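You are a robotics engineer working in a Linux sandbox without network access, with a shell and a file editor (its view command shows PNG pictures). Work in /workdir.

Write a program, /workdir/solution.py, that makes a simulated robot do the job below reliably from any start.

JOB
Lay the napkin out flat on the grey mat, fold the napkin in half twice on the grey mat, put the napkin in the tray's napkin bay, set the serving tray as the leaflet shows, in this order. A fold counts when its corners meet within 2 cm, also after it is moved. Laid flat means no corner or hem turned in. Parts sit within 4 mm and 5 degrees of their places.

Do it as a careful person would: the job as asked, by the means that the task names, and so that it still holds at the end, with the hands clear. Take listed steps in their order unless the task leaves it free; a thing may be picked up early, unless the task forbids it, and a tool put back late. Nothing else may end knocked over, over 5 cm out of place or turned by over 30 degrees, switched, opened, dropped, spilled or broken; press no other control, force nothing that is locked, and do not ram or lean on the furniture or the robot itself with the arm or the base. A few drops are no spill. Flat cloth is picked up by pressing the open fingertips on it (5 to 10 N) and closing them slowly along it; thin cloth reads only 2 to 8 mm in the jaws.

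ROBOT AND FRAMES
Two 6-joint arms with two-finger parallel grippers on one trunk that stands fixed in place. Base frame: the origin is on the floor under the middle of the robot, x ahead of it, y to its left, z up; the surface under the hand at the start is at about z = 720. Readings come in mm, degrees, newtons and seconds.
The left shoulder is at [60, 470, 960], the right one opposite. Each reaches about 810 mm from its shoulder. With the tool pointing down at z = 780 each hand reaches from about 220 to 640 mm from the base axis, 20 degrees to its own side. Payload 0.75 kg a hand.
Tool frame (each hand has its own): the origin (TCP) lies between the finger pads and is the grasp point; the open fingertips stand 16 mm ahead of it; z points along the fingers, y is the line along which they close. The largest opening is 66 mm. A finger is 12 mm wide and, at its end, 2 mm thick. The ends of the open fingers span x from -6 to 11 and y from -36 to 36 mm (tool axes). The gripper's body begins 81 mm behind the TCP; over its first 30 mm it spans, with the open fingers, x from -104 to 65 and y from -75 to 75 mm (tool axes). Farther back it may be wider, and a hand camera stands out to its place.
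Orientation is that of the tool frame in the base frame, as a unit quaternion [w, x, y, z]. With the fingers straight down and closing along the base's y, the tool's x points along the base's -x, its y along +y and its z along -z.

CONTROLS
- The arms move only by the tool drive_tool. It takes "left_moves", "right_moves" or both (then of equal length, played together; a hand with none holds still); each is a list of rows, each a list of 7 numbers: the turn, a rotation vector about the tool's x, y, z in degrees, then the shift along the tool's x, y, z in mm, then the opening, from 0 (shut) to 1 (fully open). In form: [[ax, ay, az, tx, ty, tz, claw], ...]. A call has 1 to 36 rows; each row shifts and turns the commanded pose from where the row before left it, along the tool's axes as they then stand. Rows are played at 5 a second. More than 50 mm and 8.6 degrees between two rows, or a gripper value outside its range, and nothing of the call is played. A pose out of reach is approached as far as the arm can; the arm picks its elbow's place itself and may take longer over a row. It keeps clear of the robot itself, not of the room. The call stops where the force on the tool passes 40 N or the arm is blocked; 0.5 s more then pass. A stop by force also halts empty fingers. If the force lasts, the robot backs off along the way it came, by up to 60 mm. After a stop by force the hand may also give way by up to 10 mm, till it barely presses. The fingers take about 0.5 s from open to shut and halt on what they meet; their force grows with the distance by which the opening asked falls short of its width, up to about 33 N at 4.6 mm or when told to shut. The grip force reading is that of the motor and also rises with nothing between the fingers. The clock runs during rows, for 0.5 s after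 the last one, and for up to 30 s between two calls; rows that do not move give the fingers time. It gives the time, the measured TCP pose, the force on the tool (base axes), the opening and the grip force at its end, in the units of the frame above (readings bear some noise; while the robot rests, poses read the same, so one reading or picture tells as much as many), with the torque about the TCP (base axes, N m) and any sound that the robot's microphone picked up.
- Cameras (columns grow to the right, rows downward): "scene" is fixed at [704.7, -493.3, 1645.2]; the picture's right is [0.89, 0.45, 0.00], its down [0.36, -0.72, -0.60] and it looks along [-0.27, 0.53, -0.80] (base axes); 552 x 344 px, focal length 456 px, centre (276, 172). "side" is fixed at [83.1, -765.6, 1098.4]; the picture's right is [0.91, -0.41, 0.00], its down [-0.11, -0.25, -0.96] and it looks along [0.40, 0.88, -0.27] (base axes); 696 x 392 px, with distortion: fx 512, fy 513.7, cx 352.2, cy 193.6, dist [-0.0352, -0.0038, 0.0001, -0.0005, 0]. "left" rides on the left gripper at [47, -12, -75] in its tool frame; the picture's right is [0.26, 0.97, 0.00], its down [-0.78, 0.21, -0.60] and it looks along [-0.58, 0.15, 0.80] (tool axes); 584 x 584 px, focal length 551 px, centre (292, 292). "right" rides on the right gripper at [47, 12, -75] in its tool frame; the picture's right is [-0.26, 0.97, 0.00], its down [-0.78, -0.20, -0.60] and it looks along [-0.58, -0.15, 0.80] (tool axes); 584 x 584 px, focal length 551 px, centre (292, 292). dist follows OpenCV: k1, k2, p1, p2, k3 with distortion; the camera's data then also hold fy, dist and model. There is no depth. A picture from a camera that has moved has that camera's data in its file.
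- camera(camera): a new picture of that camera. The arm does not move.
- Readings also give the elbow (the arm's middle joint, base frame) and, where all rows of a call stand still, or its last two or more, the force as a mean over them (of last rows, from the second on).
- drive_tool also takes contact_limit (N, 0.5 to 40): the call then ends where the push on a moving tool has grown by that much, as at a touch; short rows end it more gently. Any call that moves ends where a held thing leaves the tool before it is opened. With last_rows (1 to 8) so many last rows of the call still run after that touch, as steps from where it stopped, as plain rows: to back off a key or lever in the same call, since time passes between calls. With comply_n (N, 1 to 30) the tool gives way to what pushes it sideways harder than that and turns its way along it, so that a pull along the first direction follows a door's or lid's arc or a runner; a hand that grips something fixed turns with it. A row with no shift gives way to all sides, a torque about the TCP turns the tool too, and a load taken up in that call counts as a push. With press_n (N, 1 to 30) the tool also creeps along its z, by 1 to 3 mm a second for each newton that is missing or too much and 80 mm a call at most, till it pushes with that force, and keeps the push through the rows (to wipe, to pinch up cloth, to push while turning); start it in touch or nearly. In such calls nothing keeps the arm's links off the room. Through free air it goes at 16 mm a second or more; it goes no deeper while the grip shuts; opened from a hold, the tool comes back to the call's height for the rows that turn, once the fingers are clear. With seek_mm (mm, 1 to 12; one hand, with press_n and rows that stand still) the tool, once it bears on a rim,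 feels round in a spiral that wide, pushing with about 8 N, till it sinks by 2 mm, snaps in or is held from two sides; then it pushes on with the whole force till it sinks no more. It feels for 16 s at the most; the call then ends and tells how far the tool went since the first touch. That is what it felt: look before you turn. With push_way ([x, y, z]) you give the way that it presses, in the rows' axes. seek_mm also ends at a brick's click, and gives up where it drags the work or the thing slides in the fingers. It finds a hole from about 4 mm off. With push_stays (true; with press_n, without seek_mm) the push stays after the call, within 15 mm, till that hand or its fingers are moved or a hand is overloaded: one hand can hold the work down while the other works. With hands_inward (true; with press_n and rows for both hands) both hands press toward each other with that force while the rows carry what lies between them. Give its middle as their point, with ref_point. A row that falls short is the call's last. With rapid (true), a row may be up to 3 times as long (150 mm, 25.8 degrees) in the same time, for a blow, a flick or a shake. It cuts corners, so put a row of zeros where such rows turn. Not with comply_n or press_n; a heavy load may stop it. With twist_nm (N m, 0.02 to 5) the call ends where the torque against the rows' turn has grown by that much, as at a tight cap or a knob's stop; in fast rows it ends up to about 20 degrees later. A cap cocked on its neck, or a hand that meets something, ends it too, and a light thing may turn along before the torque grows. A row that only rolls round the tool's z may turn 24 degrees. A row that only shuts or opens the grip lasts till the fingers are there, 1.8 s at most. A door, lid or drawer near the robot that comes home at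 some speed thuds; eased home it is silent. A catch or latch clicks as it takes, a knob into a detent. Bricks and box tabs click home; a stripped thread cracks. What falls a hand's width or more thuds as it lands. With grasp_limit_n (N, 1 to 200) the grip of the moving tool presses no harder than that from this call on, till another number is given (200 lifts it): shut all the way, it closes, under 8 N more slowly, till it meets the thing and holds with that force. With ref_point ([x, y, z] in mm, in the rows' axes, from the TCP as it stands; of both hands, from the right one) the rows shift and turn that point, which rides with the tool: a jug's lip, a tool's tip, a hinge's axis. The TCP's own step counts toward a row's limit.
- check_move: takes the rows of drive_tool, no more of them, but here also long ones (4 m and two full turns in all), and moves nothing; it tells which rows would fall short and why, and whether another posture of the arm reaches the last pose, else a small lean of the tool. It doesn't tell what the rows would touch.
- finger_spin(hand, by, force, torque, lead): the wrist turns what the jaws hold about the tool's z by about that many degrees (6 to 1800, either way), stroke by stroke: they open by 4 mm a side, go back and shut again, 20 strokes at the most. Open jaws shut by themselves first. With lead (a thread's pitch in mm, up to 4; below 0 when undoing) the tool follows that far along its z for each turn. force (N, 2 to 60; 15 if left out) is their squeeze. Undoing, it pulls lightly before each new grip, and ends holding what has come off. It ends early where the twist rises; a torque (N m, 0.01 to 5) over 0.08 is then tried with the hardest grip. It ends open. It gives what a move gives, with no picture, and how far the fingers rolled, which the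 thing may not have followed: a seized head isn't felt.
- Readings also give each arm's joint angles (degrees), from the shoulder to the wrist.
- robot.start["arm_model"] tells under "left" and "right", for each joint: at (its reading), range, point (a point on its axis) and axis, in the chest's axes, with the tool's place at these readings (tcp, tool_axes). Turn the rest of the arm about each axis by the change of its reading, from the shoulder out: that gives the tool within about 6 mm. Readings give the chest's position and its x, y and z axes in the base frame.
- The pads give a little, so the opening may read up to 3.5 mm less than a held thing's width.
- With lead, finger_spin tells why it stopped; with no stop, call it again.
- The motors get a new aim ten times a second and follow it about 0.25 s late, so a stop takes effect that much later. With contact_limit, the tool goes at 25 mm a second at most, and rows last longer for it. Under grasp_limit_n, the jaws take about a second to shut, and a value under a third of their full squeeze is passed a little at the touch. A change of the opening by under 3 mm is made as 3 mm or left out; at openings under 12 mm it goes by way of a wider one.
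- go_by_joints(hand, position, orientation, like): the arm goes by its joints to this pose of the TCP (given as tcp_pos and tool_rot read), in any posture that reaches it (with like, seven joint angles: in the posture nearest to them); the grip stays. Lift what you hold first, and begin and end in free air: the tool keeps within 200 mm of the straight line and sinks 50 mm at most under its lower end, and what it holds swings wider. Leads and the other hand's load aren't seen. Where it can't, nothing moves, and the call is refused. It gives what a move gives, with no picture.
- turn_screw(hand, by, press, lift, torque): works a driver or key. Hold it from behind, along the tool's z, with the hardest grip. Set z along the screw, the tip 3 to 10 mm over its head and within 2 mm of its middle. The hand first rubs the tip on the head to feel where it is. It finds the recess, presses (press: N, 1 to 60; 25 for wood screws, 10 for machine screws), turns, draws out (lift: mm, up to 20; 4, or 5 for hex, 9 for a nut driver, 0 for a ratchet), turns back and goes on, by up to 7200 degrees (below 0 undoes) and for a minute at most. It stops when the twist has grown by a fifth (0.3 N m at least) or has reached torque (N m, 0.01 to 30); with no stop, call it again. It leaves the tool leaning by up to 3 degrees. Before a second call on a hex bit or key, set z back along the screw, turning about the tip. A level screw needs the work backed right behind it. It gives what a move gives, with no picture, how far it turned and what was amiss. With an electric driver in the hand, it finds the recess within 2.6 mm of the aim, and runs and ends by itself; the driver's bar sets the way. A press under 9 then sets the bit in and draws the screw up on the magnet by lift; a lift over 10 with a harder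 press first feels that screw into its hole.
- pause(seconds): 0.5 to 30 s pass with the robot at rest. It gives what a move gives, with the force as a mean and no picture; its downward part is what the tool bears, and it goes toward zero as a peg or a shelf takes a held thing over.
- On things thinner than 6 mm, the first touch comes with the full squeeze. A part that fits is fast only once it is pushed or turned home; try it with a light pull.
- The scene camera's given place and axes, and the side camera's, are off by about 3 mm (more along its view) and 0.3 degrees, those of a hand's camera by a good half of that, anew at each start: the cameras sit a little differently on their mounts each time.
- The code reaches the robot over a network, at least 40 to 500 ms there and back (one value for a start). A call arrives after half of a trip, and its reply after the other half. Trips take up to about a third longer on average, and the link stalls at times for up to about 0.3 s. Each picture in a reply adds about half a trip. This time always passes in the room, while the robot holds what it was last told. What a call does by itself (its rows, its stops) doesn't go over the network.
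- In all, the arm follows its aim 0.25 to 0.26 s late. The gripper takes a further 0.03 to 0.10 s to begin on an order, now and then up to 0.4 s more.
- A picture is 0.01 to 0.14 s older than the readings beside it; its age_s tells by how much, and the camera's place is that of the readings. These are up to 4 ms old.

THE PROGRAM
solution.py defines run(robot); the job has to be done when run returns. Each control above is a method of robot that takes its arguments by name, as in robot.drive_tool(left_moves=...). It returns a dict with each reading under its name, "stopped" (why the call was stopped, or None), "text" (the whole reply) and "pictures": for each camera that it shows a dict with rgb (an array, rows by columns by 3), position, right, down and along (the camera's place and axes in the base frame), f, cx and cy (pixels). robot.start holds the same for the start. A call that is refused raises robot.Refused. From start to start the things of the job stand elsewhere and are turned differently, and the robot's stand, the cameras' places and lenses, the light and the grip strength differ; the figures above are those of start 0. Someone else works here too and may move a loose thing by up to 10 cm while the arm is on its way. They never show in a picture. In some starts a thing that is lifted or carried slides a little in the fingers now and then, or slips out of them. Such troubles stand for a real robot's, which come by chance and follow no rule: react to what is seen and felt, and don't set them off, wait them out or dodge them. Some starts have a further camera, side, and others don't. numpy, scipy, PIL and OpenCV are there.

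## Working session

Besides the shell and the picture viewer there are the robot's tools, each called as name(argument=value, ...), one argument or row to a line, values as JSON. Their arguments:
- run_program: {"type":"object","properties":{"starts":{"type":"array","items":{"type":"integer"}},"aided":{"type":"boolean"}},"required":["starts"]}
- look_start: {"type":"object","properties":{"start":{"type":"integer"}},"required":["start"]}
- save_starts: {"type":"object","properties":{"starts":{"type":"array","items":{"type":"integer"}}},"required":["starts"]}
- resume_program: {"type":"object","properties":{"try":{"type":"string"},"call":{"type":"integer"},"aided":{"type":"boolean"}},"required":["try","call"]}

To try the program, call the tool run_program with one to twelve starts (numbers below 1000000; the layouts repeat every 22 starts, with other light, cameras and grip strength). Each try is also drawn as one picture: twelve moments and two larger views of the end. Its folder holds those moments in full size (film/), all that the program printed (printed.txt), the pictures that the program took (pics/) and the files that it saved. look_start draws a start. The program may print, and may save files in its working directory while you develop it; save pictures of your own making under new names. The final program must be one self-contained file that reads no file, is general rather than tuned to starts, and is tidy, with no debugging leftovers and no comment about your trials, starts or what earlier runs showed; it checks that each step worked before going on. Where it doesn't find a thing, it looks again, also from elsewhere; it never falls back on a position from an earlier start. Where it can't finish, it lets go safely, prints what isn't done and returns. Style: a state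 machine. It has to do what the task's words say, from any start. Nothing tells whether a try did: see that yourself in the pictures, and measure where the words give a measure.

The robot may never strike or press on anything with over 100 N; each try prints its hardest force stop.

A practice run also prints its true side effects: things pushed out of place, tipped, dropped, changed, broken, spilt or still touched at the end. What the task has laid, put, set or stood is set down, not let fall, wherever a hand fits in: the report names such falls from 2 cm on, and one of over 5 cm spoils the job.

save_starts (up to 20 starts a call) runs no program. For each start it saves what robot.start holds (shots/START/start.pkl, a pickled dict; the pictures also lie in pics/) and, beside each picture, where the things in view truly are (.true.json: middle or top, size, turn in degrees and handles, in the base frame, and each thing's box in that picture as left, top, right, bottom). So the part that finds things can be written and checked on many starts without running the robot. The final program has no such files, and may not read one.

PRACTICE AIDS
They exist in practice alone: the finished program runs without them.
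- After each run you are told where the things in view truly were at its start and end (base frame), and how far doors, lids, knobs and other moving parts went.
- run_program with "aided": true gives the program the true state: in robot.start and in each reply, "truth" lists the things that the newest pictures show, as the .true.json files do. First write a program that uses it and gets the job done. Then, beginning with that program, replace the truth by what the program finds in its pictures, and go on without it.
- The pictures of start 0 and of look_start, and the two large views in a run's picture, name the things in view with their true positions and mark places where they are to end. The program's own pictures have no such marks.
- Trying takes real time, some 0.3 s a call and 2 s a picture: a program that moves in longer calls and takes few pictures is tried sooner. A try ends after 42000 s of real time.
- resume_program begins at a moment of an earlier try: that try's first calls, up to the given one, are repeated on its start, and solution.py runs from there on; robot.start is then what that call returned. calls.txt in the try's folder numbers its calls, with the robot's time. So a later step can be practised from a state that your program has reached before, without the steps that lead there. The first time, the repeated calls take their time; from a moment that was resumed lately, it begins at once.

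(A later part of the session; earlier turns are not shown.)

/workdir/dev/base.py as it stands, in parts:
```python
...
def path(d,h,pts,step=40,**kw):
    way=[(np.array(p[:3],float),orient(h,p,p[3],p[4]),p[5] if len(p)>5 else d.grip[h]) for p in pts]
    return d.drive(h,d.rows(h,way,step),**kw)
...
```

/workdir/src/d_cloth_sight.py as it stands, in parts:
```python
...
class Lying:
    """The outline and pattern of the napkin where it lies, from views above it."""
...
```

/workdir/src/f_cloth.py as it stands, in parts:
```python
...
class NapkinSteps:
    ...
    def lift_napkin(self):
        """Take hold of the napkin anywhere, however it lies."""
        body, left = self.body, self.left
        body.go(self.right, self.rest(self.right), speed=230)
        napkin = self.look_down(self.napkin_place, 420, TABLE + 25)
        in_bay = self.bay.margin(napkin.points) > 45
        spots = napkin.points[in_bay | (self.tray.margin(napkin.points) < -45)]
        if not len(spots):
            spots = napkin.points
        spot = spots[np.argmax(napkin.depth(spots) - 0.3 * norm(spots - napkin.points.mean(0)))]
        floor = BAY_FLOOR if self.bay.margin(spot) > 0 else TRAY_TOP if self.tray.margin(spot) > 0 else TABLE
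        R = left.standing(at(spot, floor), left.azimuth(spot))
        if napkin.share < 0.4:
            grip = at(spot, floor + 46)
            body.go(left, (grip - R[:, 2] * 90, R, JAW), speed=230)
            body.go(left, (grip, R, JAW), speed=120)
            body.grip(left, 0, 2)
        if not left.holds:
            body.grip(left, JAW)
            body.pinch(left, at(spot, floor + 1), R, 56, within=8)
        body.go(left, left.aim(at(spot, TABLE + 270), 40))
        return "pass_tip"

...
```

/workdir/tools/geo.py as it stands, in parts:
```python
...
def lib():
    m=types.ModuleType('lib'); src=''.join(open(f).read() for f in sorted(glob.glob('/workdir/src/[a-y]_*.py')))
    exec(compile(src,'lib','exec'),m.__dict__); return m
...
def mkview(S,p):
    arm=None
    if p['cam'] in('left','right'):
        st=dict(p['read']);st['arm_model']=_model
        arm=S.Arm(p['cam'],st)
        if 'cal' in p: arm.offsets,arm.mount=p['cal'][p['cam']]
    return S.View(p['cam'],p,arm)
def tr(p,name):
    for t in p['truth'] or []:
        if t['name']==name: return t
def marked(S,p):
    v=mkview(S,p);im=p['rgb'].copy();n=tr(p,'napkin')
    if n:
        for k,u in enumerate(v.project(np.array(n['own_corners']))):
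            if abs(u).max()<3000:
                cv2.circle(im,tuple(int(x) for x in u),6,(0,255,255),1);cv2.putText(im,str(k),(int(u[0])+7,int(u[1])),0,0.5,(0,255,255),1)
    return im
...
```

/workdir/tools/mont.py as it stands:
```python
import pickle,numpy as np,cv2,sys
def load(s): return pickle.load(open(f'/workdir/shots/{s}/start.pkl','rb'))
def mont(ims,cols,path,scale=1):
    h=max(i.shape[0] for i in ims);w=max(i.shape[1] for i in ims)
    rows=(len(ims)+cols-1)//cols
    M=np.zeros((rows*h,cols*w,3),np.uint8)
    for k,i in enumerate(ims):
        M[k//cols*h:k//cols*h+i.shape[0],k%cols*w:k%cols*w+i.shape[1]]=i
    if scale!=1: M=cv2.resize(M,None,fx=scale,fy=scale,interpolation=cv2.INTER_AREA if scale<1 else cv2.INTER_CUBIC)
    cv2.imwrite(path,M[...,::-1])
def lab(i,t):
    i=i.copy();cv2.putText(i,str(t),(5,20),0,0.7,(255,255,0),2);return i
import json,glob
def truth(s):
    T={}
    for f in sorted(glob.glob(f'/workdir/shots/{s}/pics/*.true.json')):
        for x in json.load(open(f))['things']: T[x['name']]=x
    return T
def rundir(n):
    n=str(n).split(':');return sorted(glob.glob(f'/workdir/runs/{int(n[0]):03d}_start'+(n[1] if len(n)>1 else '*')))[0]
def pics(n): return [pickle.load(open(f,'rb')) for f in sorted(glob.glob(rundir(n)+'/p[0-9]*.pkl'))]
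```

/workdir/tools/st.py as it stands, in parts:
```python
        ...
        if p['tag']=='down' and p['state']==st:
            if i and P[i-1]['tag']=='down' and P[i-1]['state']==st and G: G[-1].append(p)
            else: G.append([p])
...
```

View /workdir/view/m.png

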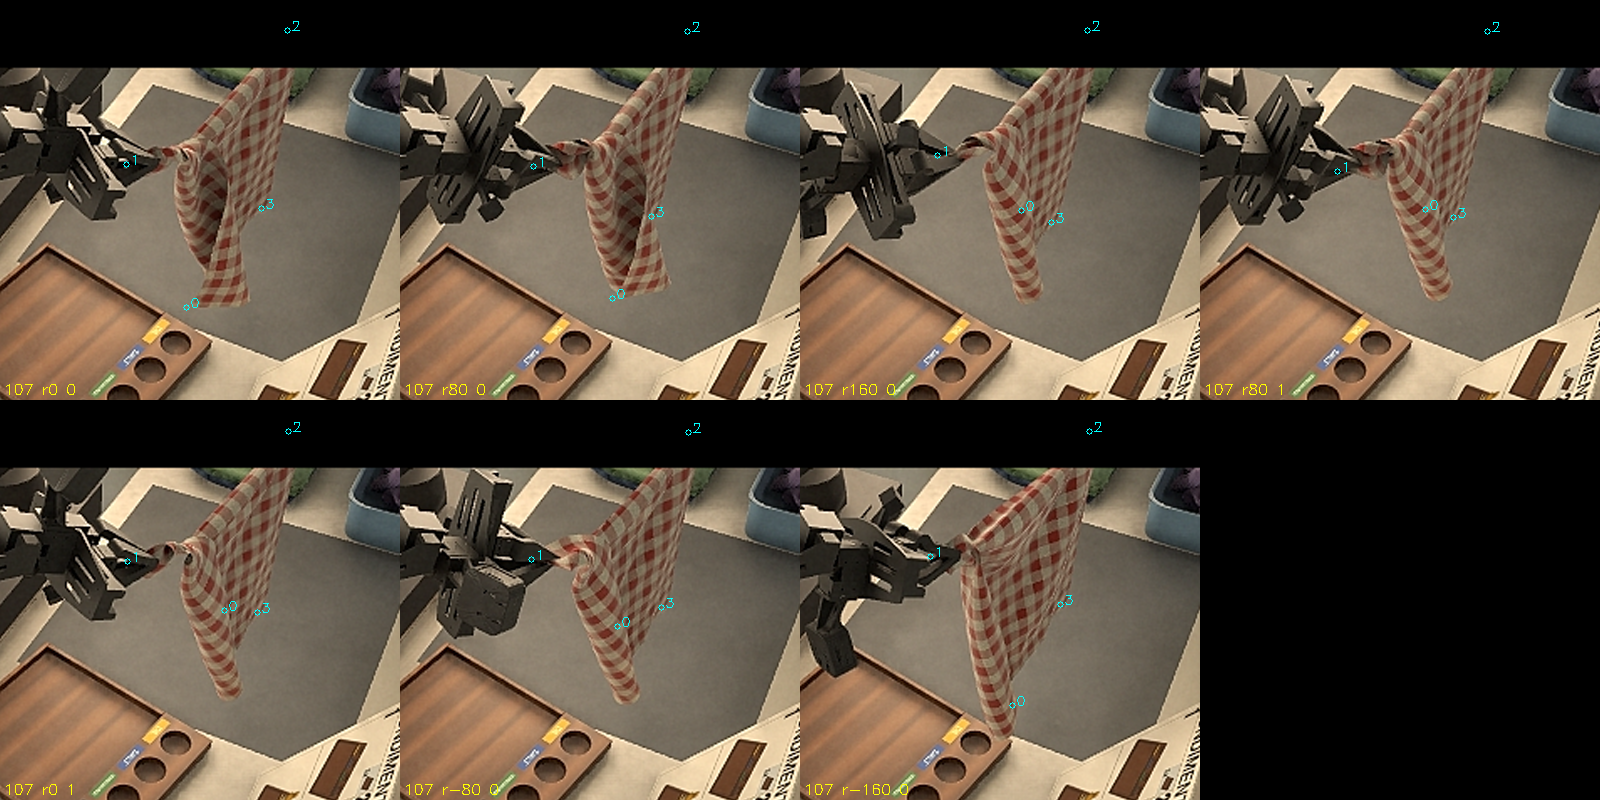

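```bash
cd /workdir; python3 - <<'E'
import sys;sys.path.insert(0,'tools')
from geo import *
S=lib();ims=[]
for r in ('103:5','103:3','103:10','103:0','103:17'):
    P=pics(r)
    for i,p in enumerate(P):
        if p['tag']=='at!' and p['state']=='pass_tip' and p['cam']=='right':
            n=next((q for q in P[i:] if q['tag']=='   hang'),None)
            c=np.array(tr(n,'napkin')['own_corners']) if n else np.zeros((4,3))
            im=cv2.resize(marked(S,p)[:440,72:512],(300,300),interpolation=cv2.INTER_AREA).copy()
            cv2.putText(im,f"{r} {n['state'] if n else ''} {np.ptp(c[:,2]):.0f}",(3,292),0,0.5,(255,255,0),1);ims.append(im)
mont(ims,5,'view/m.png')
E
```

```text
(no output)
```

View /workdir/view/m.png

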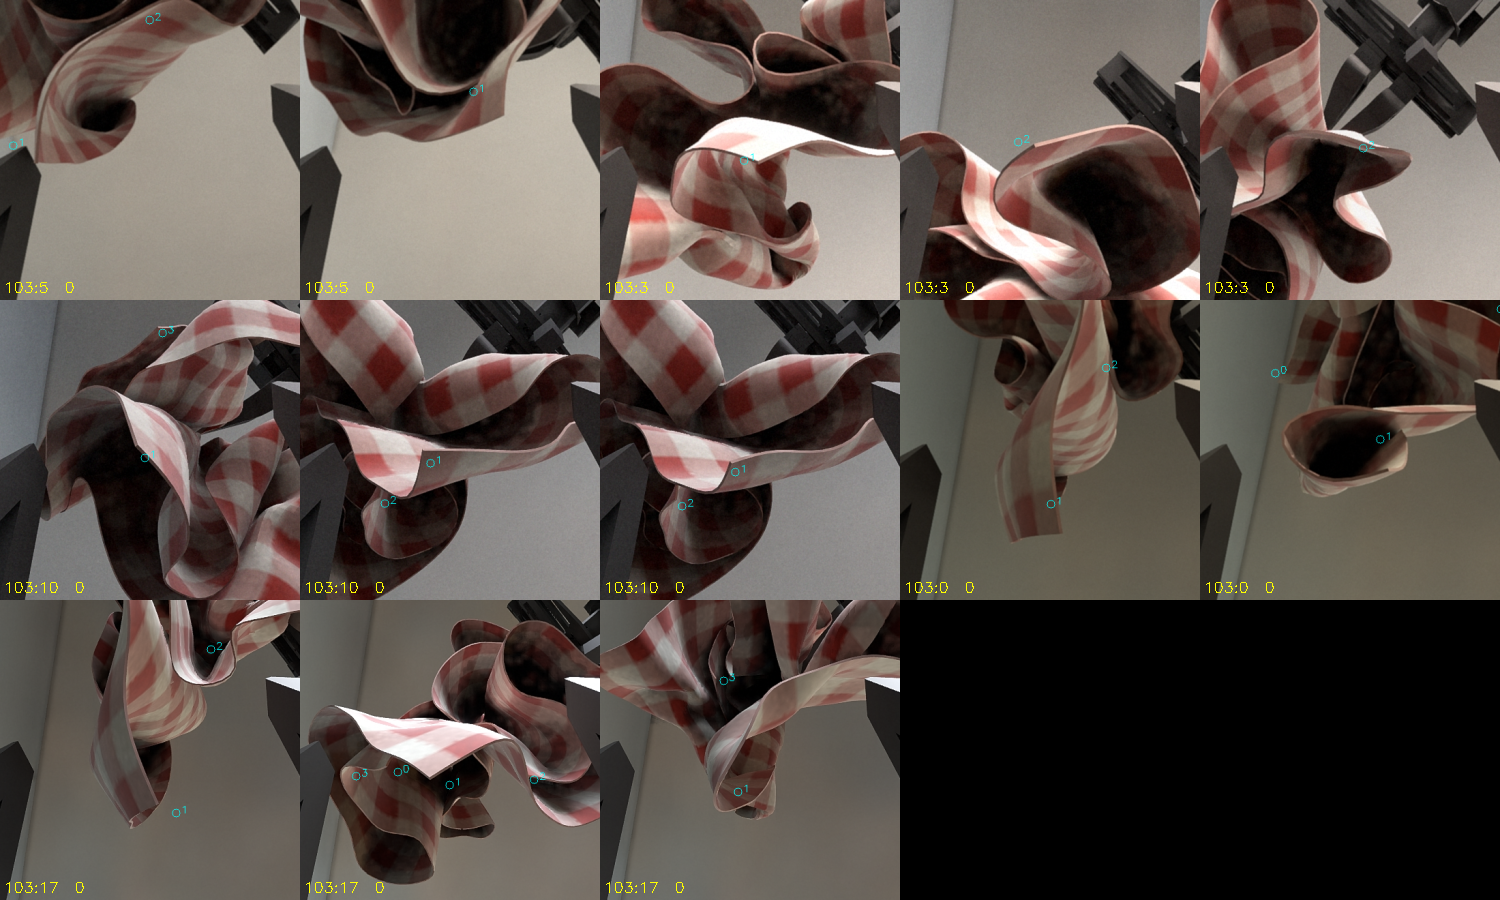

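```bash
cd /workdir; sed -i "s/if i and P\[i-1\]\['tag'\]=='down' and P\[i-1\]\['state'\]==st and G:/if i and P[i-1]['tag']=='down' and P[i-1]['state']==st and G and p['calls']-P[i-1]['calls']<4:/" tools/st.py; python3 - <<'E'
import sys;sys.path.insert(0,'tools')
from geo import *
import warnings;warnings.simplefilter('ignore')
S=lib();P=[p for p in pics('103:5') if p['tag']=='down' and p['state']=='spread'][8:12]
V=[mkview(S,p) for p in P];ims=[cv2.resize(p['rgb'],(390,390)) for p in P]
for k in range(4):
    n=S.Lying(V[:k+1]); print(P[k]['calls'],V[k].eye,len(n.hidden),n.hidden.mean(0),n.share)
    r=np.nan_to_num(np.clip(n.red*1200,0,255),nan=60).astype(np.uint8); im=np.dstack([r,r,np.where(np.isnan(n.red),140,r)]).astype(np.uint8); im[n.mask&~S.ndimage.binary_erosion(n.mask)]=(0,255,0)
    ims.append(cv2.resize(im[60:330,400:670][::-1,::-1],(390,390)))
mont(ims,4,'view/m.png')
for s in range(22):
    T=truth(s); print(s,T['grey mat']['top'][:2],T.get('tray leaflet',{}).get('centre'),end='; ')
E
```

```text
117 [ 471.31  525.3  1083.71] 708 [493.05 532.03 721.  ] 0.6730546884032836
119 [ 423.85  600.38 1087.09] 556 [492.68 475.96 721.  ] 0.8010752688172043
121 [ 437.91  398.44 1100.52] 334 [572.85 527.9  721.  ] 0.9253381893860562
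123 [ 460.67  571.06 1164.45] 248 [545.66 487.08 721.  ] 0.9471037114117239
0 [468.0, 520.0] [732.0, -8.0, 853.0]; 1 [518.0, 370.0] None; 2 [518.0, 370.0] None; 3 [568.0, 320.0] None; 4 [568.0, 320.0] None; 5 [568.0, 520.0] None; 6 [518.0, 370.0] None; 7 [518.0, 370.0] None; 8 [518.0, 570.0] None; 9 [568.0, 420.0] None; 10 [518.0, 570.0] None; 11 [568.0, 420.0] None; 12 [568.0, 320.0] None; 13 [568.0, 420.0] None; 14 [568.0, 420.0] None; 15 [568.0, 420.0] None; 16 [518.0, 370.0] None; 17 [468.0, 420.0] [730.0, -124.0, 853.0]; 18 [468.0, 520.0] [704.0, -18.0, 853.0]; 19 [568.0, 520.0] None; 20 [518.0, 370.0] None; 21 [568.0, 420.0] None; 
```

View /workdir/view/m.png

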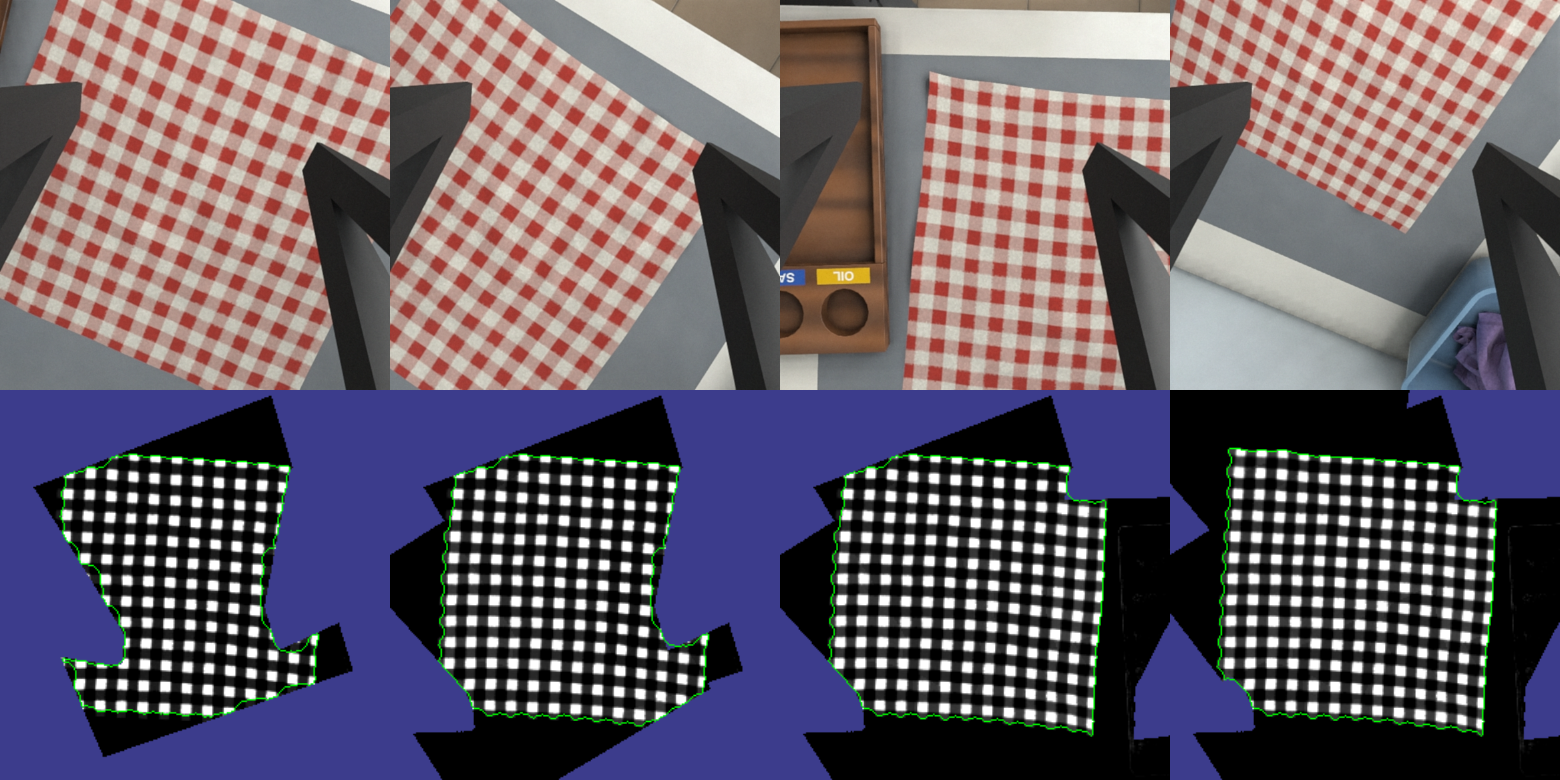

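```bash
cd /workdir && wc -l src/*.py dev/*.py tools/* && cat src/a_core.py
```

```text
   550 src/a_core.py
    71 src/b_calib.py
    94 src/c_plan.py
   132 src/d_cloth_sight.py
   340 src/f_cloth.py
    64 src/h_job.py
    73 src/z_dev.py
    73 dev/base.py
    24 dev/c1.py
    10 dev/e1.py
    15 dev/e10.py
    11 dev/e11.py
     8 dev/e12.py
    22 dev/e13.py
     5 dev/e14.py
    12 dev/e15.py
    10 dev/e16.py
    19 dev/e17.py
    14 dev/e18.py
    20 dev/e19.py
    14 dev/e2.py
     7 dev/e20.py
    13 dev/e21.py
    16 dev/e22.py
    11 dev/e23.py
     8 dev/e24.py
    17 dev/e25.py
     4 dev/e26.py
    24 dev/e27.py
    15 dev/e28.py
    15 dev/e29.py
    10 dev/e3.py
     8 dev/e30.py
    24 dev/e31.py
     6 dev/e32.py
     9 dev/e33.py
    14 dev/e34.py
     7 dev/e35.py
     5 dev/e36.py
    10 dev/e37.py
    14 dev/e38.py
     9 dev/e39.py
    13 dev/e4.py
    12 dev/e40.py
     4 dev/e41.py
    12 dev/e42.py
     6 dev/e5.py
     6 dev/e6.py
    10 dev/e7.py
    19 dev/e8.py
    11 dev/e9.py
    99 dev/lib1.py
   148 dev/lib2.py
     7 dev/main.py
    17 dev/s1.py
    15 dev/x1.py
    61 tools/ba.py
    29 tools/ba1.py
     7 tools/cs.py
    73 tools/dry.py
    19 tools/fv.py
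    87 tools/geo.py
     2 tools/lg.sh
    21 tools/mont.py
     9 tools/mv.py
     7 tools/q.py
    10 tools/rv.py
    13 tools/sc.py
     7 tools/seq.py
    22 tools/st.py
    21 tools/tag.py
    15 tools/th.py
     4 tools/tv.py
    13 tools/zone.py
    27 tools/zone2.py
  2653 total
"""Lay out and fold a napkin, put it in the tray's bay and set the condiment tray.

Lengths are in mm and angles in degrees; places are in the robot's base frame.
"""
import warnings

import cv2
import numpy as np
from scipy import ndimage
from scipy.optimize import least_squares
from scipy.spatial.transform import Rotation

TABLE = 720.0
UP = np.array([0.0, 0.0, 1.0])


class Trouble(Exception):
    """A step did not work out."""


# ---------------------------------------------------------------- geometry

def turn(*vector):
    return Rotation.from_rotvec(np.ravel(vector), degrees=True).as_matrix()


def turn_vector(matrix):
    return Rotation.from_matrix(matrix).as_rotvec(degrees=True)


def turn_between(a, b):
    axis = np.cross(a, b)
    return turn(unit(axis) * np.degrees(np.arctan2(norm(axis), np.dot(a, b))))


def norm(v):
    return np.linalg.norm(v, axis=-1)


def unit(v):
    v = np.asarray(v, float)
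    return v / np.maximum(norm(v), 1e-9)[..., None]


def heading(angle):
    return np.array([np.cos(np.radians(angle)), np.sin(np.radians(angle)), 0.0])


def bearing(v):
    return np.degrees(np.arctan2(v[1], v[0]))


def wrap(angle, period=360.0):
    return (angle + period / 2) % period - period / 2


def at(p, z):
    return np.array([p[0], p[1], z], float)


def ease(t):
    return t * t * (3 - 2 * t)


# -------------------------------------------------------------------- arms

JAW = 66.0          # widest opening
TIP = 16.0          # the fingertips stand this far ahead of the TCP
ROLL = 168.0        # the wrist rolls this far either way
FINGERS_DOWN = np.diag([-1.0, 1.0, -1.0])
CAMERA_PLACE, CAMERA_SIGHT = np.array([47.0, -12.0, -75.0]), np.array([-0.58, 0.15, 0.80])


def facing(yaw, lean=0.0, side=0.0):
    """Tool axes with the fingers down and closing across yaw, then leaning toward it and to its left."""
    return turn(0, 0, yaw) @ turn(side, -lean, 0) @ FINGERS_DOWN


class Arm:
    """Kinematics of one arm, with the offsets between its motors and its links."""

    LINKS = np.array([[0, 0, 0], [60, 0, 300], [0, 0, 300], [0, 0, 0], [0, 0, 0], [0, 0, 200]], float)
    MOVING = [0, 1, 3, 4, 5, 6]
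    GIVE = np.array([0, 1.75, 2.1, 0, 0, 0]) * 1e-4     # degrees for each N mm
    BENCH = np.array([208.0, 615.0, 836.0])     # a corner of the bench that the arms stand on
    HAND = np.array([[0, 0, 16, 26], [0, 0, -40, 26], [-30, 0, -96, 44], [0, 0, -96, 38], [0, 0, -150, 14],
                     [0, 0, -200, 10], [0, 60, -96, 24], [0, -60, -96, 24]], float)  # balls round the hand: place in tool axes, radius

    def __init__(self, name, start):
        model = start["arm_model"][name]
        self.name, self.side = name, 1 if name == "left" else -1
        self.shoulder = np.array(model["point"][1]) + start["chest position"]
        s = model["axis"][0][2]
        self.axes = np.array([[0, 0, s], [0, 1, 0], [0, 1, 0], [0, 0, s], [0, 1, 0], [0, 0, s]], float)
        self.limits = np.array(model["range"])[self.MOVING]
        self.offsets = np.zeros(6)
        self.mount = np.zeros(6)
        self.lag = np.zeros(6)
        self.read(start)
        self.command = self.read_pose
        self.opening = min(self.width, JAW)

    def read(self, reply):
        w, x, y, z = reply[self.name + "_tool_rot"]
        self.read_pose = (np.array(reply[self.name + "_tcp_pos"]), Rotation.from_quat([x, y, z, w]).as_matrix())
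        self.joints = np.array(reply[self.name + "_joint angles"])[self.MOVING]
        self.width = reply[self.name + "_grip_width"]
        self.force = np.array(reply.get(self.name + "_mean force", reply[self.name + "_force"]))

    def chain(self, q):
        """The tool's pose, and each joint's axis and place."""
        p, R, axes, places = self.shoulder, np.eye(3), [], []
        for axis, link, angle in zip(self.axes, self.LINKS, q):
            axes.append(R @ axis)
            places.append(p)
            R = R @ turn(axis * angle)
            p = p + R @ link
        return p, R, np.array(axes), np.array(places)

    def solve(self, p, R, near=np.zeros(6)):
        """Joint angles for a pose, elbow up and forearm rolled as in near; None if it is too far or too near."""
        wrist = p - R @ self.LINKS[5] - self.shoulder
        upper, fore, far = norm(self.LINKS[1]), norm(self.LINKS[2]), norm(wrist)
        if not 60 < far < upper + fore - 2:
            return None
        crank = np.degrees(np.arctan2(self.LINKS[1, 0], self.LINKS[1, 2]))
        lean = np.degrees(np.arctan2(norm(wrist[:2]), wrist[2])
                          - np.arccos((upper ** 2 + far ** 2 - fore ** 2) / (2 * upper * far)))
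        bend = np.degrees(np.arccos((far ** 2 - upper ** 2 - fore ** 2) / (2 * upper * fore)))
        rest = (turn(0, 0, bearing(wrist)) @ turn(0, lean + bend, 0)).T @ R
        s = self.axes[0, 2]
        roll = s * near[3] + wrap(bearing(rest[:, 2]) - s * near[3], 180)
        rest = turn(0, 0, -roll) @ rest
        pitch = np.degrees(np.arctan2(rest[0, 2], rest[2, 2]))
        spin = bearing((turn(0, -pitch, 0) @ rest)[:, 0])
        return np.array([s * bearing(wrist), lean - crank, bend + crank, s * roll, pitch, s * spin])

    def reaches(self, p, R, spare=1.0):
        q, margin = self.solve(p, R), spare * np.array([2, 2, 2, 5, 5, 5])
        if q is None or not 23 + margin[2] < q[2] < 155 - margin[2]:
            return False
        hand = p + self.HAND[:, :3] @ R.T
        if np.any(norm(np.maximum(np.abs(hand) - self.BENCH, 0)) < self.HAND[:, 3] + 4 * spare):
            return False
        q = q - self.offsets
        return bool(np.all(q > self.limits[:, 0] + margin) and np.all(q < self.limits[:, 1] - margin))

    def line(self, first, p, R):
        """Joint angles that take the TCP straight from a posture to a pose, without swinging the wrist over."""
        last = self.solve(p, R)
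        if last is None:
            raise Trouble(f"the {self.name} hand cannot reach {np.round(p)}")
        ends = np.array([[*place, *self.stance(place, axes)] for place, axes in (self.chain(first)[:2], (p, R))])
        keys = np.linspace(*ends, 13)
        try:
            q = [first]
            for key in keys[1:-1]:
                q.append(self.solve(key[:3], self.nearest_attitude(key[:3], *key[3:], spare=0.0), q[-1]))
            q = np.array(q + [self.solve(p, R, q[-1])])
            steps = np.abs(np.diff(q[:, 3:], axis=0))
            if (steps.max() < 40 and np.abs(q[:, 3]).max() < 140 and np.abs(q[:, 5]).max() < 174
                    and steps[np.abs(q[1:, 4]) < 8, 0].sum() < 6):
                return q
        except Trouble:
            pass
        if abs(last[4]) < 3:
            last[3], last[5] = first[3], np.clip(last[3] + last[5] - first[3], -ROLL, ROLL)
        q = np.linspace(first, last, 13)
        share = np.concatenate([[0], np.cumsum(np.clip(np.abs(q[1:, 4] + q[:-1, 4]) / 2 - 6, 0.01, 15))])
        rolled = first[3] + (last[3] - first[3]) * share / share[-1]
        q[:, 3], q[:, 5] = rolled, np.clip(q[:, 5] + q[:, 3] - rolled, -174, 174)
        for joints, key in zip(q[1:-1], keys[1:-1]):
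            for _ in range(4):
                here, _, axes, places = self.chain(joints)
                step = np.linalg.lstsq(np.cross(axes[:3], here - places[:3]).T, key[:3] - here, rcond=0.05)[0]
                joints[:3] = np.clip(joints[:3] + np.clip(np.degrees(step), -15, 15), [-170, -100, 25], [170, 68, 153])
        return q

    def yielding(self, q, newtons):
        """How far beyond a posture the soft joints must be sent to press down that hard in it."""
        p, _, axes, places = self.chain(q)
        return (np.cross(p - places, -UP) * axes).sum(1) * self.GIVE * newtons

    def error(self, q, offsets=None):
        """The shift and turn that take a read pose to the true one."""
        p, R = self.chain(q)[:2]
        true_p, true_R = self.chain(q + (self.offsets if offsets is None else offsets))[:2]
        change = true_R @ R.T
        return true_p - change @ p, change

    @property
    def pose(self):
        shift, change = self.error(self.joints)
        return shift + change @ self.read_pose[0], change @ self.read_pose[1]

    @property
    def place(self):
        return self.pose[0]

    @property
    def tips(self):
        p, R = self.pose
        return p + R[:, 2] * TIP

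    @property
    def holds(self):
        return self.opening == 0 and self.width > 0.25

    def azimuth(self, p):
        return bearing(np.asarray(p[:2]) - self.shoulder[:2])

    def attitude(self, p, lean=0.0, roll=0.0, side=0.0):
        """Fingers down, rolled about themselves, then leaning away from the shoulder and to its left."""
        return facing(self.azimuth(p), lean, side) @ turn(0, 0, -roll)

    def stance(self, p, R):
        """The lean, roll and side that attitude() takes for this pose."""
        local = turn(0, 0, -self.azimuth(p)) @ R
        swing = turn_between(-UP, local[:, 2])
        side, back, _ = turn_vector(swing)
        return -back, bearing((swing.T @ local @ FINGERS_DOWN)[:, 0]), side

    def nearest_attitude(self, p, lean, roll, side=0.0, spare=1.0):
        """The attitude, with its lean changed as little as the arm's reach demands."""
        for change in sorted(range(-70, 71), key=abs):
            R = self.attitude(p, lean + change, roll, side)
            if self.reaches(p, R, spare):
                return R
        raise Trouble(f"the {self.name} hand cannot reach {np.round(p)}")

    def aim(self, p, lean=0.0, yaw=None, opening=None):
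        """A stop for Body.go(); with the fingers down the camera looks toward yaw and they close across it."""
        p = np.asarray(p, float)
        roll = 0.0 if yaw is None else np.clip(wrap(yaw - self.azimuth(p)), -ROLL, ROLL)
        return p, self.nearest_attitude(p, lean, roll), opening

    def handy(self, p, yaw):
        """Of yaw and its opposite, the one that rolls the wrist less."""
        return self.azimuth(p) + wrap(yaw - self.azimuth(p), 180)

    def poised(self, spot, R, opening=None):
        """A stop with the fingertips on a spot, leaning away from R as little as the reach demands."""
        out = np.cross(heading(self.azimuth(spot)), UP)
        for lean in sorted(range(-30, 61, 2), key=abs):
            axes = turn(out * lean) @ R
            if self.reaches(spot - axes[:, 2] * TIP, axes, 1.5):
                return spot - axes[:, 2] * TIP, axes, opening
        raise Trouble(f"the {self.name} hand cannot reach {np.round(spot)}")

    def standing(self, spot, yaw, lean=0.0):
        """Tool axes with both fingertips on a spot, closing across yaw and leaning as near to lean as may be."""
        for change in sorted(range(-44, 45, 2), key=abs):
            R = facing(yaw, lean + change)
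            if all(self.reaches(spot - R[:, 2] * TIP + rise * UP, R, 1.5) for rise in (0, 50)):
                return R
        raise Trouble(f"the {self.name} hand cannot stand at {np.round(spot)}")

    def pointing(self, p, yaw, lean, opening=None):
        """A stop with the fingers as near to that yaw and lean as the reach allows."""
        ways = [(way, change) for way in np.linspace(yaw, self.azimuth(p), 6) for change in range(-30, 22, 3)]
        for way, change in sorted(ways, key=lambda option: abs(option[0] - yaw) + abs(option[1])):
            if self.reaches(p, facing(way, lean + change)):
                return p, facing(way, lean + change), opening
        raise Trouble(f"the {self.name} hand cannot reach {np.round(p)}")

    def within_reach(self, x, radius):
        """The spot on the table at that x and that far from the shoulder, toward the other arm."""
        across = np.sqrt(radius ** 2 - (x - self.shoulder[0]) ** 2)
        return np.array([x, self.shoulder[1] - self.side * across, TABLE])

    def overlooking(self, spot, height, yaw=None):
        """A stop from which the camera looks down at a spot, as steeply as the arm allows."""
        out = heading(self.azimuth(spot))
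        for slant in np.radians(range(0, 66, 4)):
            for share in (1.0, 0.87, 0.75):
                eye = spot + height * share * (np.cos(slant) * UP - np.sin(slant) * out)
                stop = self.sighting(eye, spot, bearing(out) if yaw is None else yaw)
                if stop:
                    return stop
        raise Trouble(f"the {self.name} camera cannot look at {np.round(spot)}")

    def sighting(self, eye, target, yaw=None):
        """A stop that puts the hand's camera at eye, looking at target; None if it is out of reach."""
        mirror = np.array([1, self.side, 1])
        way = unit(np.asarray(target, float) - eye)
        yaw = bearing(way) if yaw is None else yaw
        tilt = np.degrees(np.arctan2(way @ heading(yaw), -way[2]))
        R = facing(yaw, tilt - 36)
        R = turn_between(R @ (CAMERA_SIGHT * mirror), way) @ R
        p = eye - R @ (CAMERA_PLACE * mirror)
        return (p, R, JAW) if self.reaches(p, R) else None


# ---------------------------------------------------------------- pictures

FINGER_SHAPES = ([[0, 118], [135, 105], [132, 195], [0, 435]],
                 [[445, 245], [472, 192], [584, 255], [584, 584], [505, 584]])


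class View:
    """A picture with its camera; a hand camera's place follows the arm's calibration."""

    def __init__(self, name, picture, arm=None):
        self.name, self.arm, self.rgb = name, arm, np.asarray(picture["rgb"])
        self.focal = np.array([picture["f"], picture.get("fy", picture["f"])])
        self.centre = np.array([picture["cx"], picture["cy"]])
        self.bulge = np.array(picture.get("dist", [0.0, 0.0]))[:2]
        u, _, v = np.linalg.svd(np.array([picture["right"], picture["down"], picture["along"]]).T)
        self.given = (np.array(picture["position"], float), u @ v)
        self.joints = arm.joints if arm else None
        self.width = arm.width if arm else None
        self.locate()

    def located(self, offsets, mount):
        p, R = self.given
        shift, change = self.arm.error(self.joints, offsets)
        return shift + change @ (p + R @ mount[3:]), change @ R @ turn(mount[:3])

    def locate(self):
        self.eye, self.axes = self.located(self.arm.offsets, self.arm.mount) if self.arm else self.given

    def project(self, points):
        """Pixel indices of points; those behind the camera land far outside."""
        c = (np.asarray(points, float) - self.eye) @ self.axes
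        x = np.where(c[..., 2:] > 1, c[..., :2] / np.maximum(c[..., 2:], 1), 50.0)
        r2 = np.minimum((x ** 2).sum(-1, keepdims=True), 1.5)
        return x * (1 + self.bulge[0] * r2 + self.bulge[1] * r2 ** 2) * self.focal + self.centre - 0.5

    def own_rays(self, pixels):
        x = seen = (np.asarray(pixels, float) + 0.5 - self.centre) / self.focal
        for _ in range(4):
            r2 = (x ** 2).sum(-1, keepdims=True)
            x = seen / (1 + self.bulge[0] * r2 + self.bulge[1] * r2 ** 2)
        return unit(np.concatenate([x, np.ones_like(x[..., :1])], -1))

    def on_level(self, pixels, z):
        rays = self.own_rays(pixels) @ self.axes.T
        return self.eye + rays * ((z - self.eye[2]) / np.minimum(rays[..., 2:], -1e-3))

    def shows(self, image, points):
        """What an image of this view holds at a grid of points; NaN where they are not seen."""
        image = image.astype(np.float32)
        image[self.free() == 0] = np.nan
        return cv2.remap(image, self.project(points).astype(np.float32), None, cv2.INTER_LINEAR,
                         borderValue=(np.nan,) * 3)

    def free(self):
        """The part of the picture that the open fingers leave free."""
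        mask = np.ones(self.rgb.shape[:2], np.uint8)
        if self.arm:
            for shape in FINGER_SHAPES:
                cv2.fillPoly(mask, [np.array(shape)], 0)
            mask = cv2.erode(mask if self.name == "left" else mask[:, ::-1].copy(), np.ones((11, 11), np.uint8))
        return mask


# ------------------------------------------------------------------ motion

class Body:
    """Both arms and the cameras, moved in true poses."""

    ROW_MM, ROW_DEGREES, ROWS = 46.0, 7.9, 36

    def __init__(self, robot):
        self.robot = robot
        self.left, self.right = Arm("left", robot.start), Arm("right", robot.start)
        self.arms = (self.left, self.right)

    def other(self, arm):
        return self.right if arm is self.left else self.left

    def take(self, reply):
        for arm in self.arms:
            arm.read(reply)
        return reply

    def view(self, camera):
        arm = camera if isinstance(camera, Arm) else None
        name = arm.name if arm else camera
        return View(name, self.robot.camera(camera=name)["pictures"][name], arm)

    def wait(self, seconds):
        self.take(self.robot.pause(seconds=seconds))

    def drive(self, aims, **options):
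        """Play rows through the aims, {arm: [(place, axes, opening), ...]} as the motors read them.

        Returns why they were cut short, or None.
        """
        count = len(next(iter(aims.values())))
        for first in range(0, count, self.ROWS):
            moves = {}
            for arm, poses in aims.items():
                rows = moves[arm.name + "_moves"] = []
                for p, R, opening in poses[first:first + self.ROWS]:
                    last_p, last_R = arm.command
                    row = [*turn_vector(last_R.T @ R), *(last_R.T @ (p - last_p)), np.clip(opening / JAW, 0, 1)]
                    rows.append([float(v) for v in row])
                    arm.command, arm.opening = (p, R), opening
            reply = self.take(self.robot.drive_tool(**moves, **options))
            stopped = reply["stopped"] or next((key for key in reply if "out of reach" in key), None)
            if stopped or "press_n" in options:
                for arm in aims:
                    arm.command = arm.read_pose
            if stopped:
                return stopped
        return None

    def follow(self, curves, speed=200.0, **options):
        """Move along curves, {arm: t -> (joint angles, opening)} with t from 0 to 1, at up to speed mm/s."""
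        gaps = {}
        for arm, curve in curves.items():
            p, R = arm.chain(curve(0)[0] - arm.offsets)[:2]
            gaps[arm] = arm.command[0] - p, turn_vector(arm.command[1] @ R.T)

        def aims_at(arm, times):
            for t in times:
                q, opening = curves[arm](t)
                p, R = arm.chain(q - arm.offsets)[:2]
                yield p + gaps[arm][0] * (1 - t), turn(gaps[arm][1] * (1 - t)) @ R, opening

        fine = np.linspace(0, 1, 61)
        effort = np.zeros(len(fine) - 1)
        for arm, curve in curves.items():
            poses = list(aims_at(arm, fine))
            effort = np.maximum(effort, np.abs(np.diff([curve(t)[0] for t in fine], axis=0)).max(1) / 14)
            effort = np.maximum(effort, [max(norm(b[0] - a[0]) / min(speed / 5, self.ROW_MM),
                                             norm(turn_vector(a[1].T @ b[1])) / self.ROW_DEGREES)
                                         for a, b in zip(poses, poses[1:])])
        done = np.concatenate([[0], np.cumsum(effort + 1e-6)])
        ramp = 2 if done[-1] > 2 else 0
        for count in range(int(np.ceil(done[-1])) + ramp, 400):
            steps = np.minimum(np.minimum(np.arange(count) + 1, count - np.arange(count)), ramp + 1)
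            times = np.interp(np.cumsum(steps) / steps.sum() * done[-1], done, fine)
            aims = {arm: list(aims_at(arm, times)) for arm in curves}
            if all(norm(b[0] - a[0]) < 49.5 and norm(turn_vector(a[1].T @ b[1])) < 8.5
                   for arm, poses in aims.items() for a, b in zip([arm.command] + poses, poses)):
                return self.drive(aims, **options)
        raise Trouble("no smooth way was found for the arm")

    def route(self, arm, *stops):
        """A curve from here through stops (place, axes, opening); None keeps a value."""
        joints, openings = [arm.joints + arm.offsets], [arm.opening]
        for p, R, opening in stops:
            if R is None:
                R = arm.nearest_attitude(p, *arm.stance(*arm.chain(joints[-1])[:2]))
            joints += list(arm.line(joints[-1], p, R)[1:])
            openings.append(openings[-1] if opening is None else opening)
        table = np.column_stack([joints, np.interp(np.linspace(0, 1, len(joints)), np.linspace(0, 1, len(openings)), openings)])

        def curve(t):
            row = np.array([np.interp(t, np.linspace(0, 1, len(table)), column) for column in table.T])
            return row[:6], row[6]
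        return curve

    def move(self, stops, **options):
        """Take arms through their stops, {arm: [stop, ...]}; a way that falls short is taken up again."""
        for _ in range(3):
            stopped = self.follow({arm: self.route(arm, *way) for arm, way in stops.items()}, **options)
            if not stopped:
                return
            if "out of reach" not in stopped:
                raise Trouble(stopped)
            stops = {arm: way[-1:] for arm, way in stops.items()}
        raise Trouble("an arm did not get where it was sent")

    def go(self, arm, *stops, **options):
        self.move({arm: stops}, **options)

    def go_both(self, left_stops, right_stops, **options):
        self.move({self.left: left_stops, self.right: right_stops}, **options)

    def grip(self, arm, opening, rows=1, **options):
        return self.drive({arm: [(*arm.command, w) for w in np.linspace(arm.opening, opening, rows + 1)[1:]]},
                          **options)

    def shift(self, arm, by, rows=1, **options):
        """Move the command by a true shift, leaving the joints' lag as it is."""
        p, R = arm.command
        by = arm.error(arm.joints)[1].T @ np.asarray(by, float)
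        return self.drive({arm: [(p + by * (k + 1) / rows, R, arm.opening) for k in range(rows)]}, **options)

    def settle(self, arm, p, R=None, within=1.5, tries=3):
        """Work off what the soft joints lag behind a pose."""
        for _ in range(tries):
            here, axes = arm.pose
            twist = np.zeros(3) if R is None else turn_vector(R @ axes.T)
            if norm(p - here) < within and norm(twist) < within / 2:
                break
            step = (p - here) * min(1.0, 20 / max(norm(p - here), 1e-6))
            if self.drive({arm: [(arm.command[0] + step, turn(np.clip(twist, -3, 3)) @ arm.command[1], arm.opening)]}):
                break

    def bear(self, arm, poses, newtons):
        """Press the fingertips down through poses (place of the tips, axes, opening)."""
        aims = []
        for tips, R, opening in poses:
            q = arm.solve(tips - R[:, 2] * TIP, R, arm.joints)
            aims.append((*arm.chain(q + arm.yielding(q, newtons) + arm.lag - arm.offsets)[:2], opening))
        return self.drive({arm: aims})

    def touch(self, arm, spot, R, opening, within=2.0):
        """Set the fingertips down on a spot; returns the spot at the height at which they met it."""
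        over, miss = spot - R[:, 2] * TIP, np.zeros(3)
        self.go(arm, (over + 50 * UP, R, opening), (over + 20 * UP, R, opening), speed=160)
        for tries_left in (2, 1, 0):
            for height in (14, 7):
                self.settle(arm, over + height * UP - miss, R, within=1.0, tries=1)
            if arm.tips[2] > spot[2] + 11:
                self.settle(arm, over + 7 * UP - miss, R, within=1.0, tries=1)
            arm.lag = arm.solve(*arm.command, arm.joints) - arm.solve(*arm.read_pose, arm.joints)
            self.bear(arm, [(spot - miss + UP * z, R, opening) for z in (3, 0, 0)], 2)
            for _ in range(4):
                height = arm.tips[2]
                self.bear(arm, [(at(spot - miss, height), R, opening)], 4)
                if height - arm.tips[2] < 1.2:
                    break
            off = at(arm.tips - spot, 0)
            if not tries_left or abs(off @ R[:, 1]) < within and norm(off) < 2.5 * within:
                return at(spot - miss, arm.tips[2])
            miss = miss + 0.6 * off
            self.go(arm, (over + 30 * UP, R, opening))

    def pinch(self, arm, spot, R, opening, newtons=5.0, within=2.0, drift=0.0):
        """Gather flat cloth between the fingertips, whose middle moves by drift as they close."""
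        spot = self.touch(arm, spot, R, opening, within)
        widths = [opening, *np.linspace(opening, 0, 2 + int(opening / 5))]
        for _ in range(3):
            if not self.bear(arm, [(spot + drift * (1 - width / opening), R, width) for width in widths], newtons):
                break
            widths = np.linspace(arm.width, 0, 2 + int(arm.width / 5))
        log('   pinch', spot, 'tips', arm.tips - spot, 'w', arm.width, 'F', arm.force)  #D
        if not arm.holds:
            self.let_go(arm)
            raise Trouble("the fingers gathered no cloth")

    def slide(self, arm, spot, goal, yaw, turned=0.0):
        """Press the open fingertips on cloth and take it along to the goal, turning it on the way."""
        yaw = arm.handy(spot, yaw + turned / 2) - turned / 2
        first, last = arm.standing(spot, yaw), arm.standing(goal, yaw + turned)
        way, twist = at(goal - spot, 0), turn_vector(last @ first.T)
        spot = self.touch(arm, spot, first, JAW, within=6)
        shares = ease(np.linspace(0, 1, 4 + int(max(norm(way) / 18, norm(twist) / 3.5))))
        self.bear(arm, [(spot + way * t, turn(twist * t) @ first, JAW) for t in shares], 6)
        self.go(arm, (arm.place + 60 * UP, None, None))

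    def let_go(self, arm, back=(0, 0, 0)):
        """Open a little, so that the fingers take no cloth along, and rise."""
        self.grip(arm, 24, 2)
        self.go(arm, (arm.place + back + 20 * UP, None, None), (arm.place + back + 90 * UP, None, JAW), speed=140)
```

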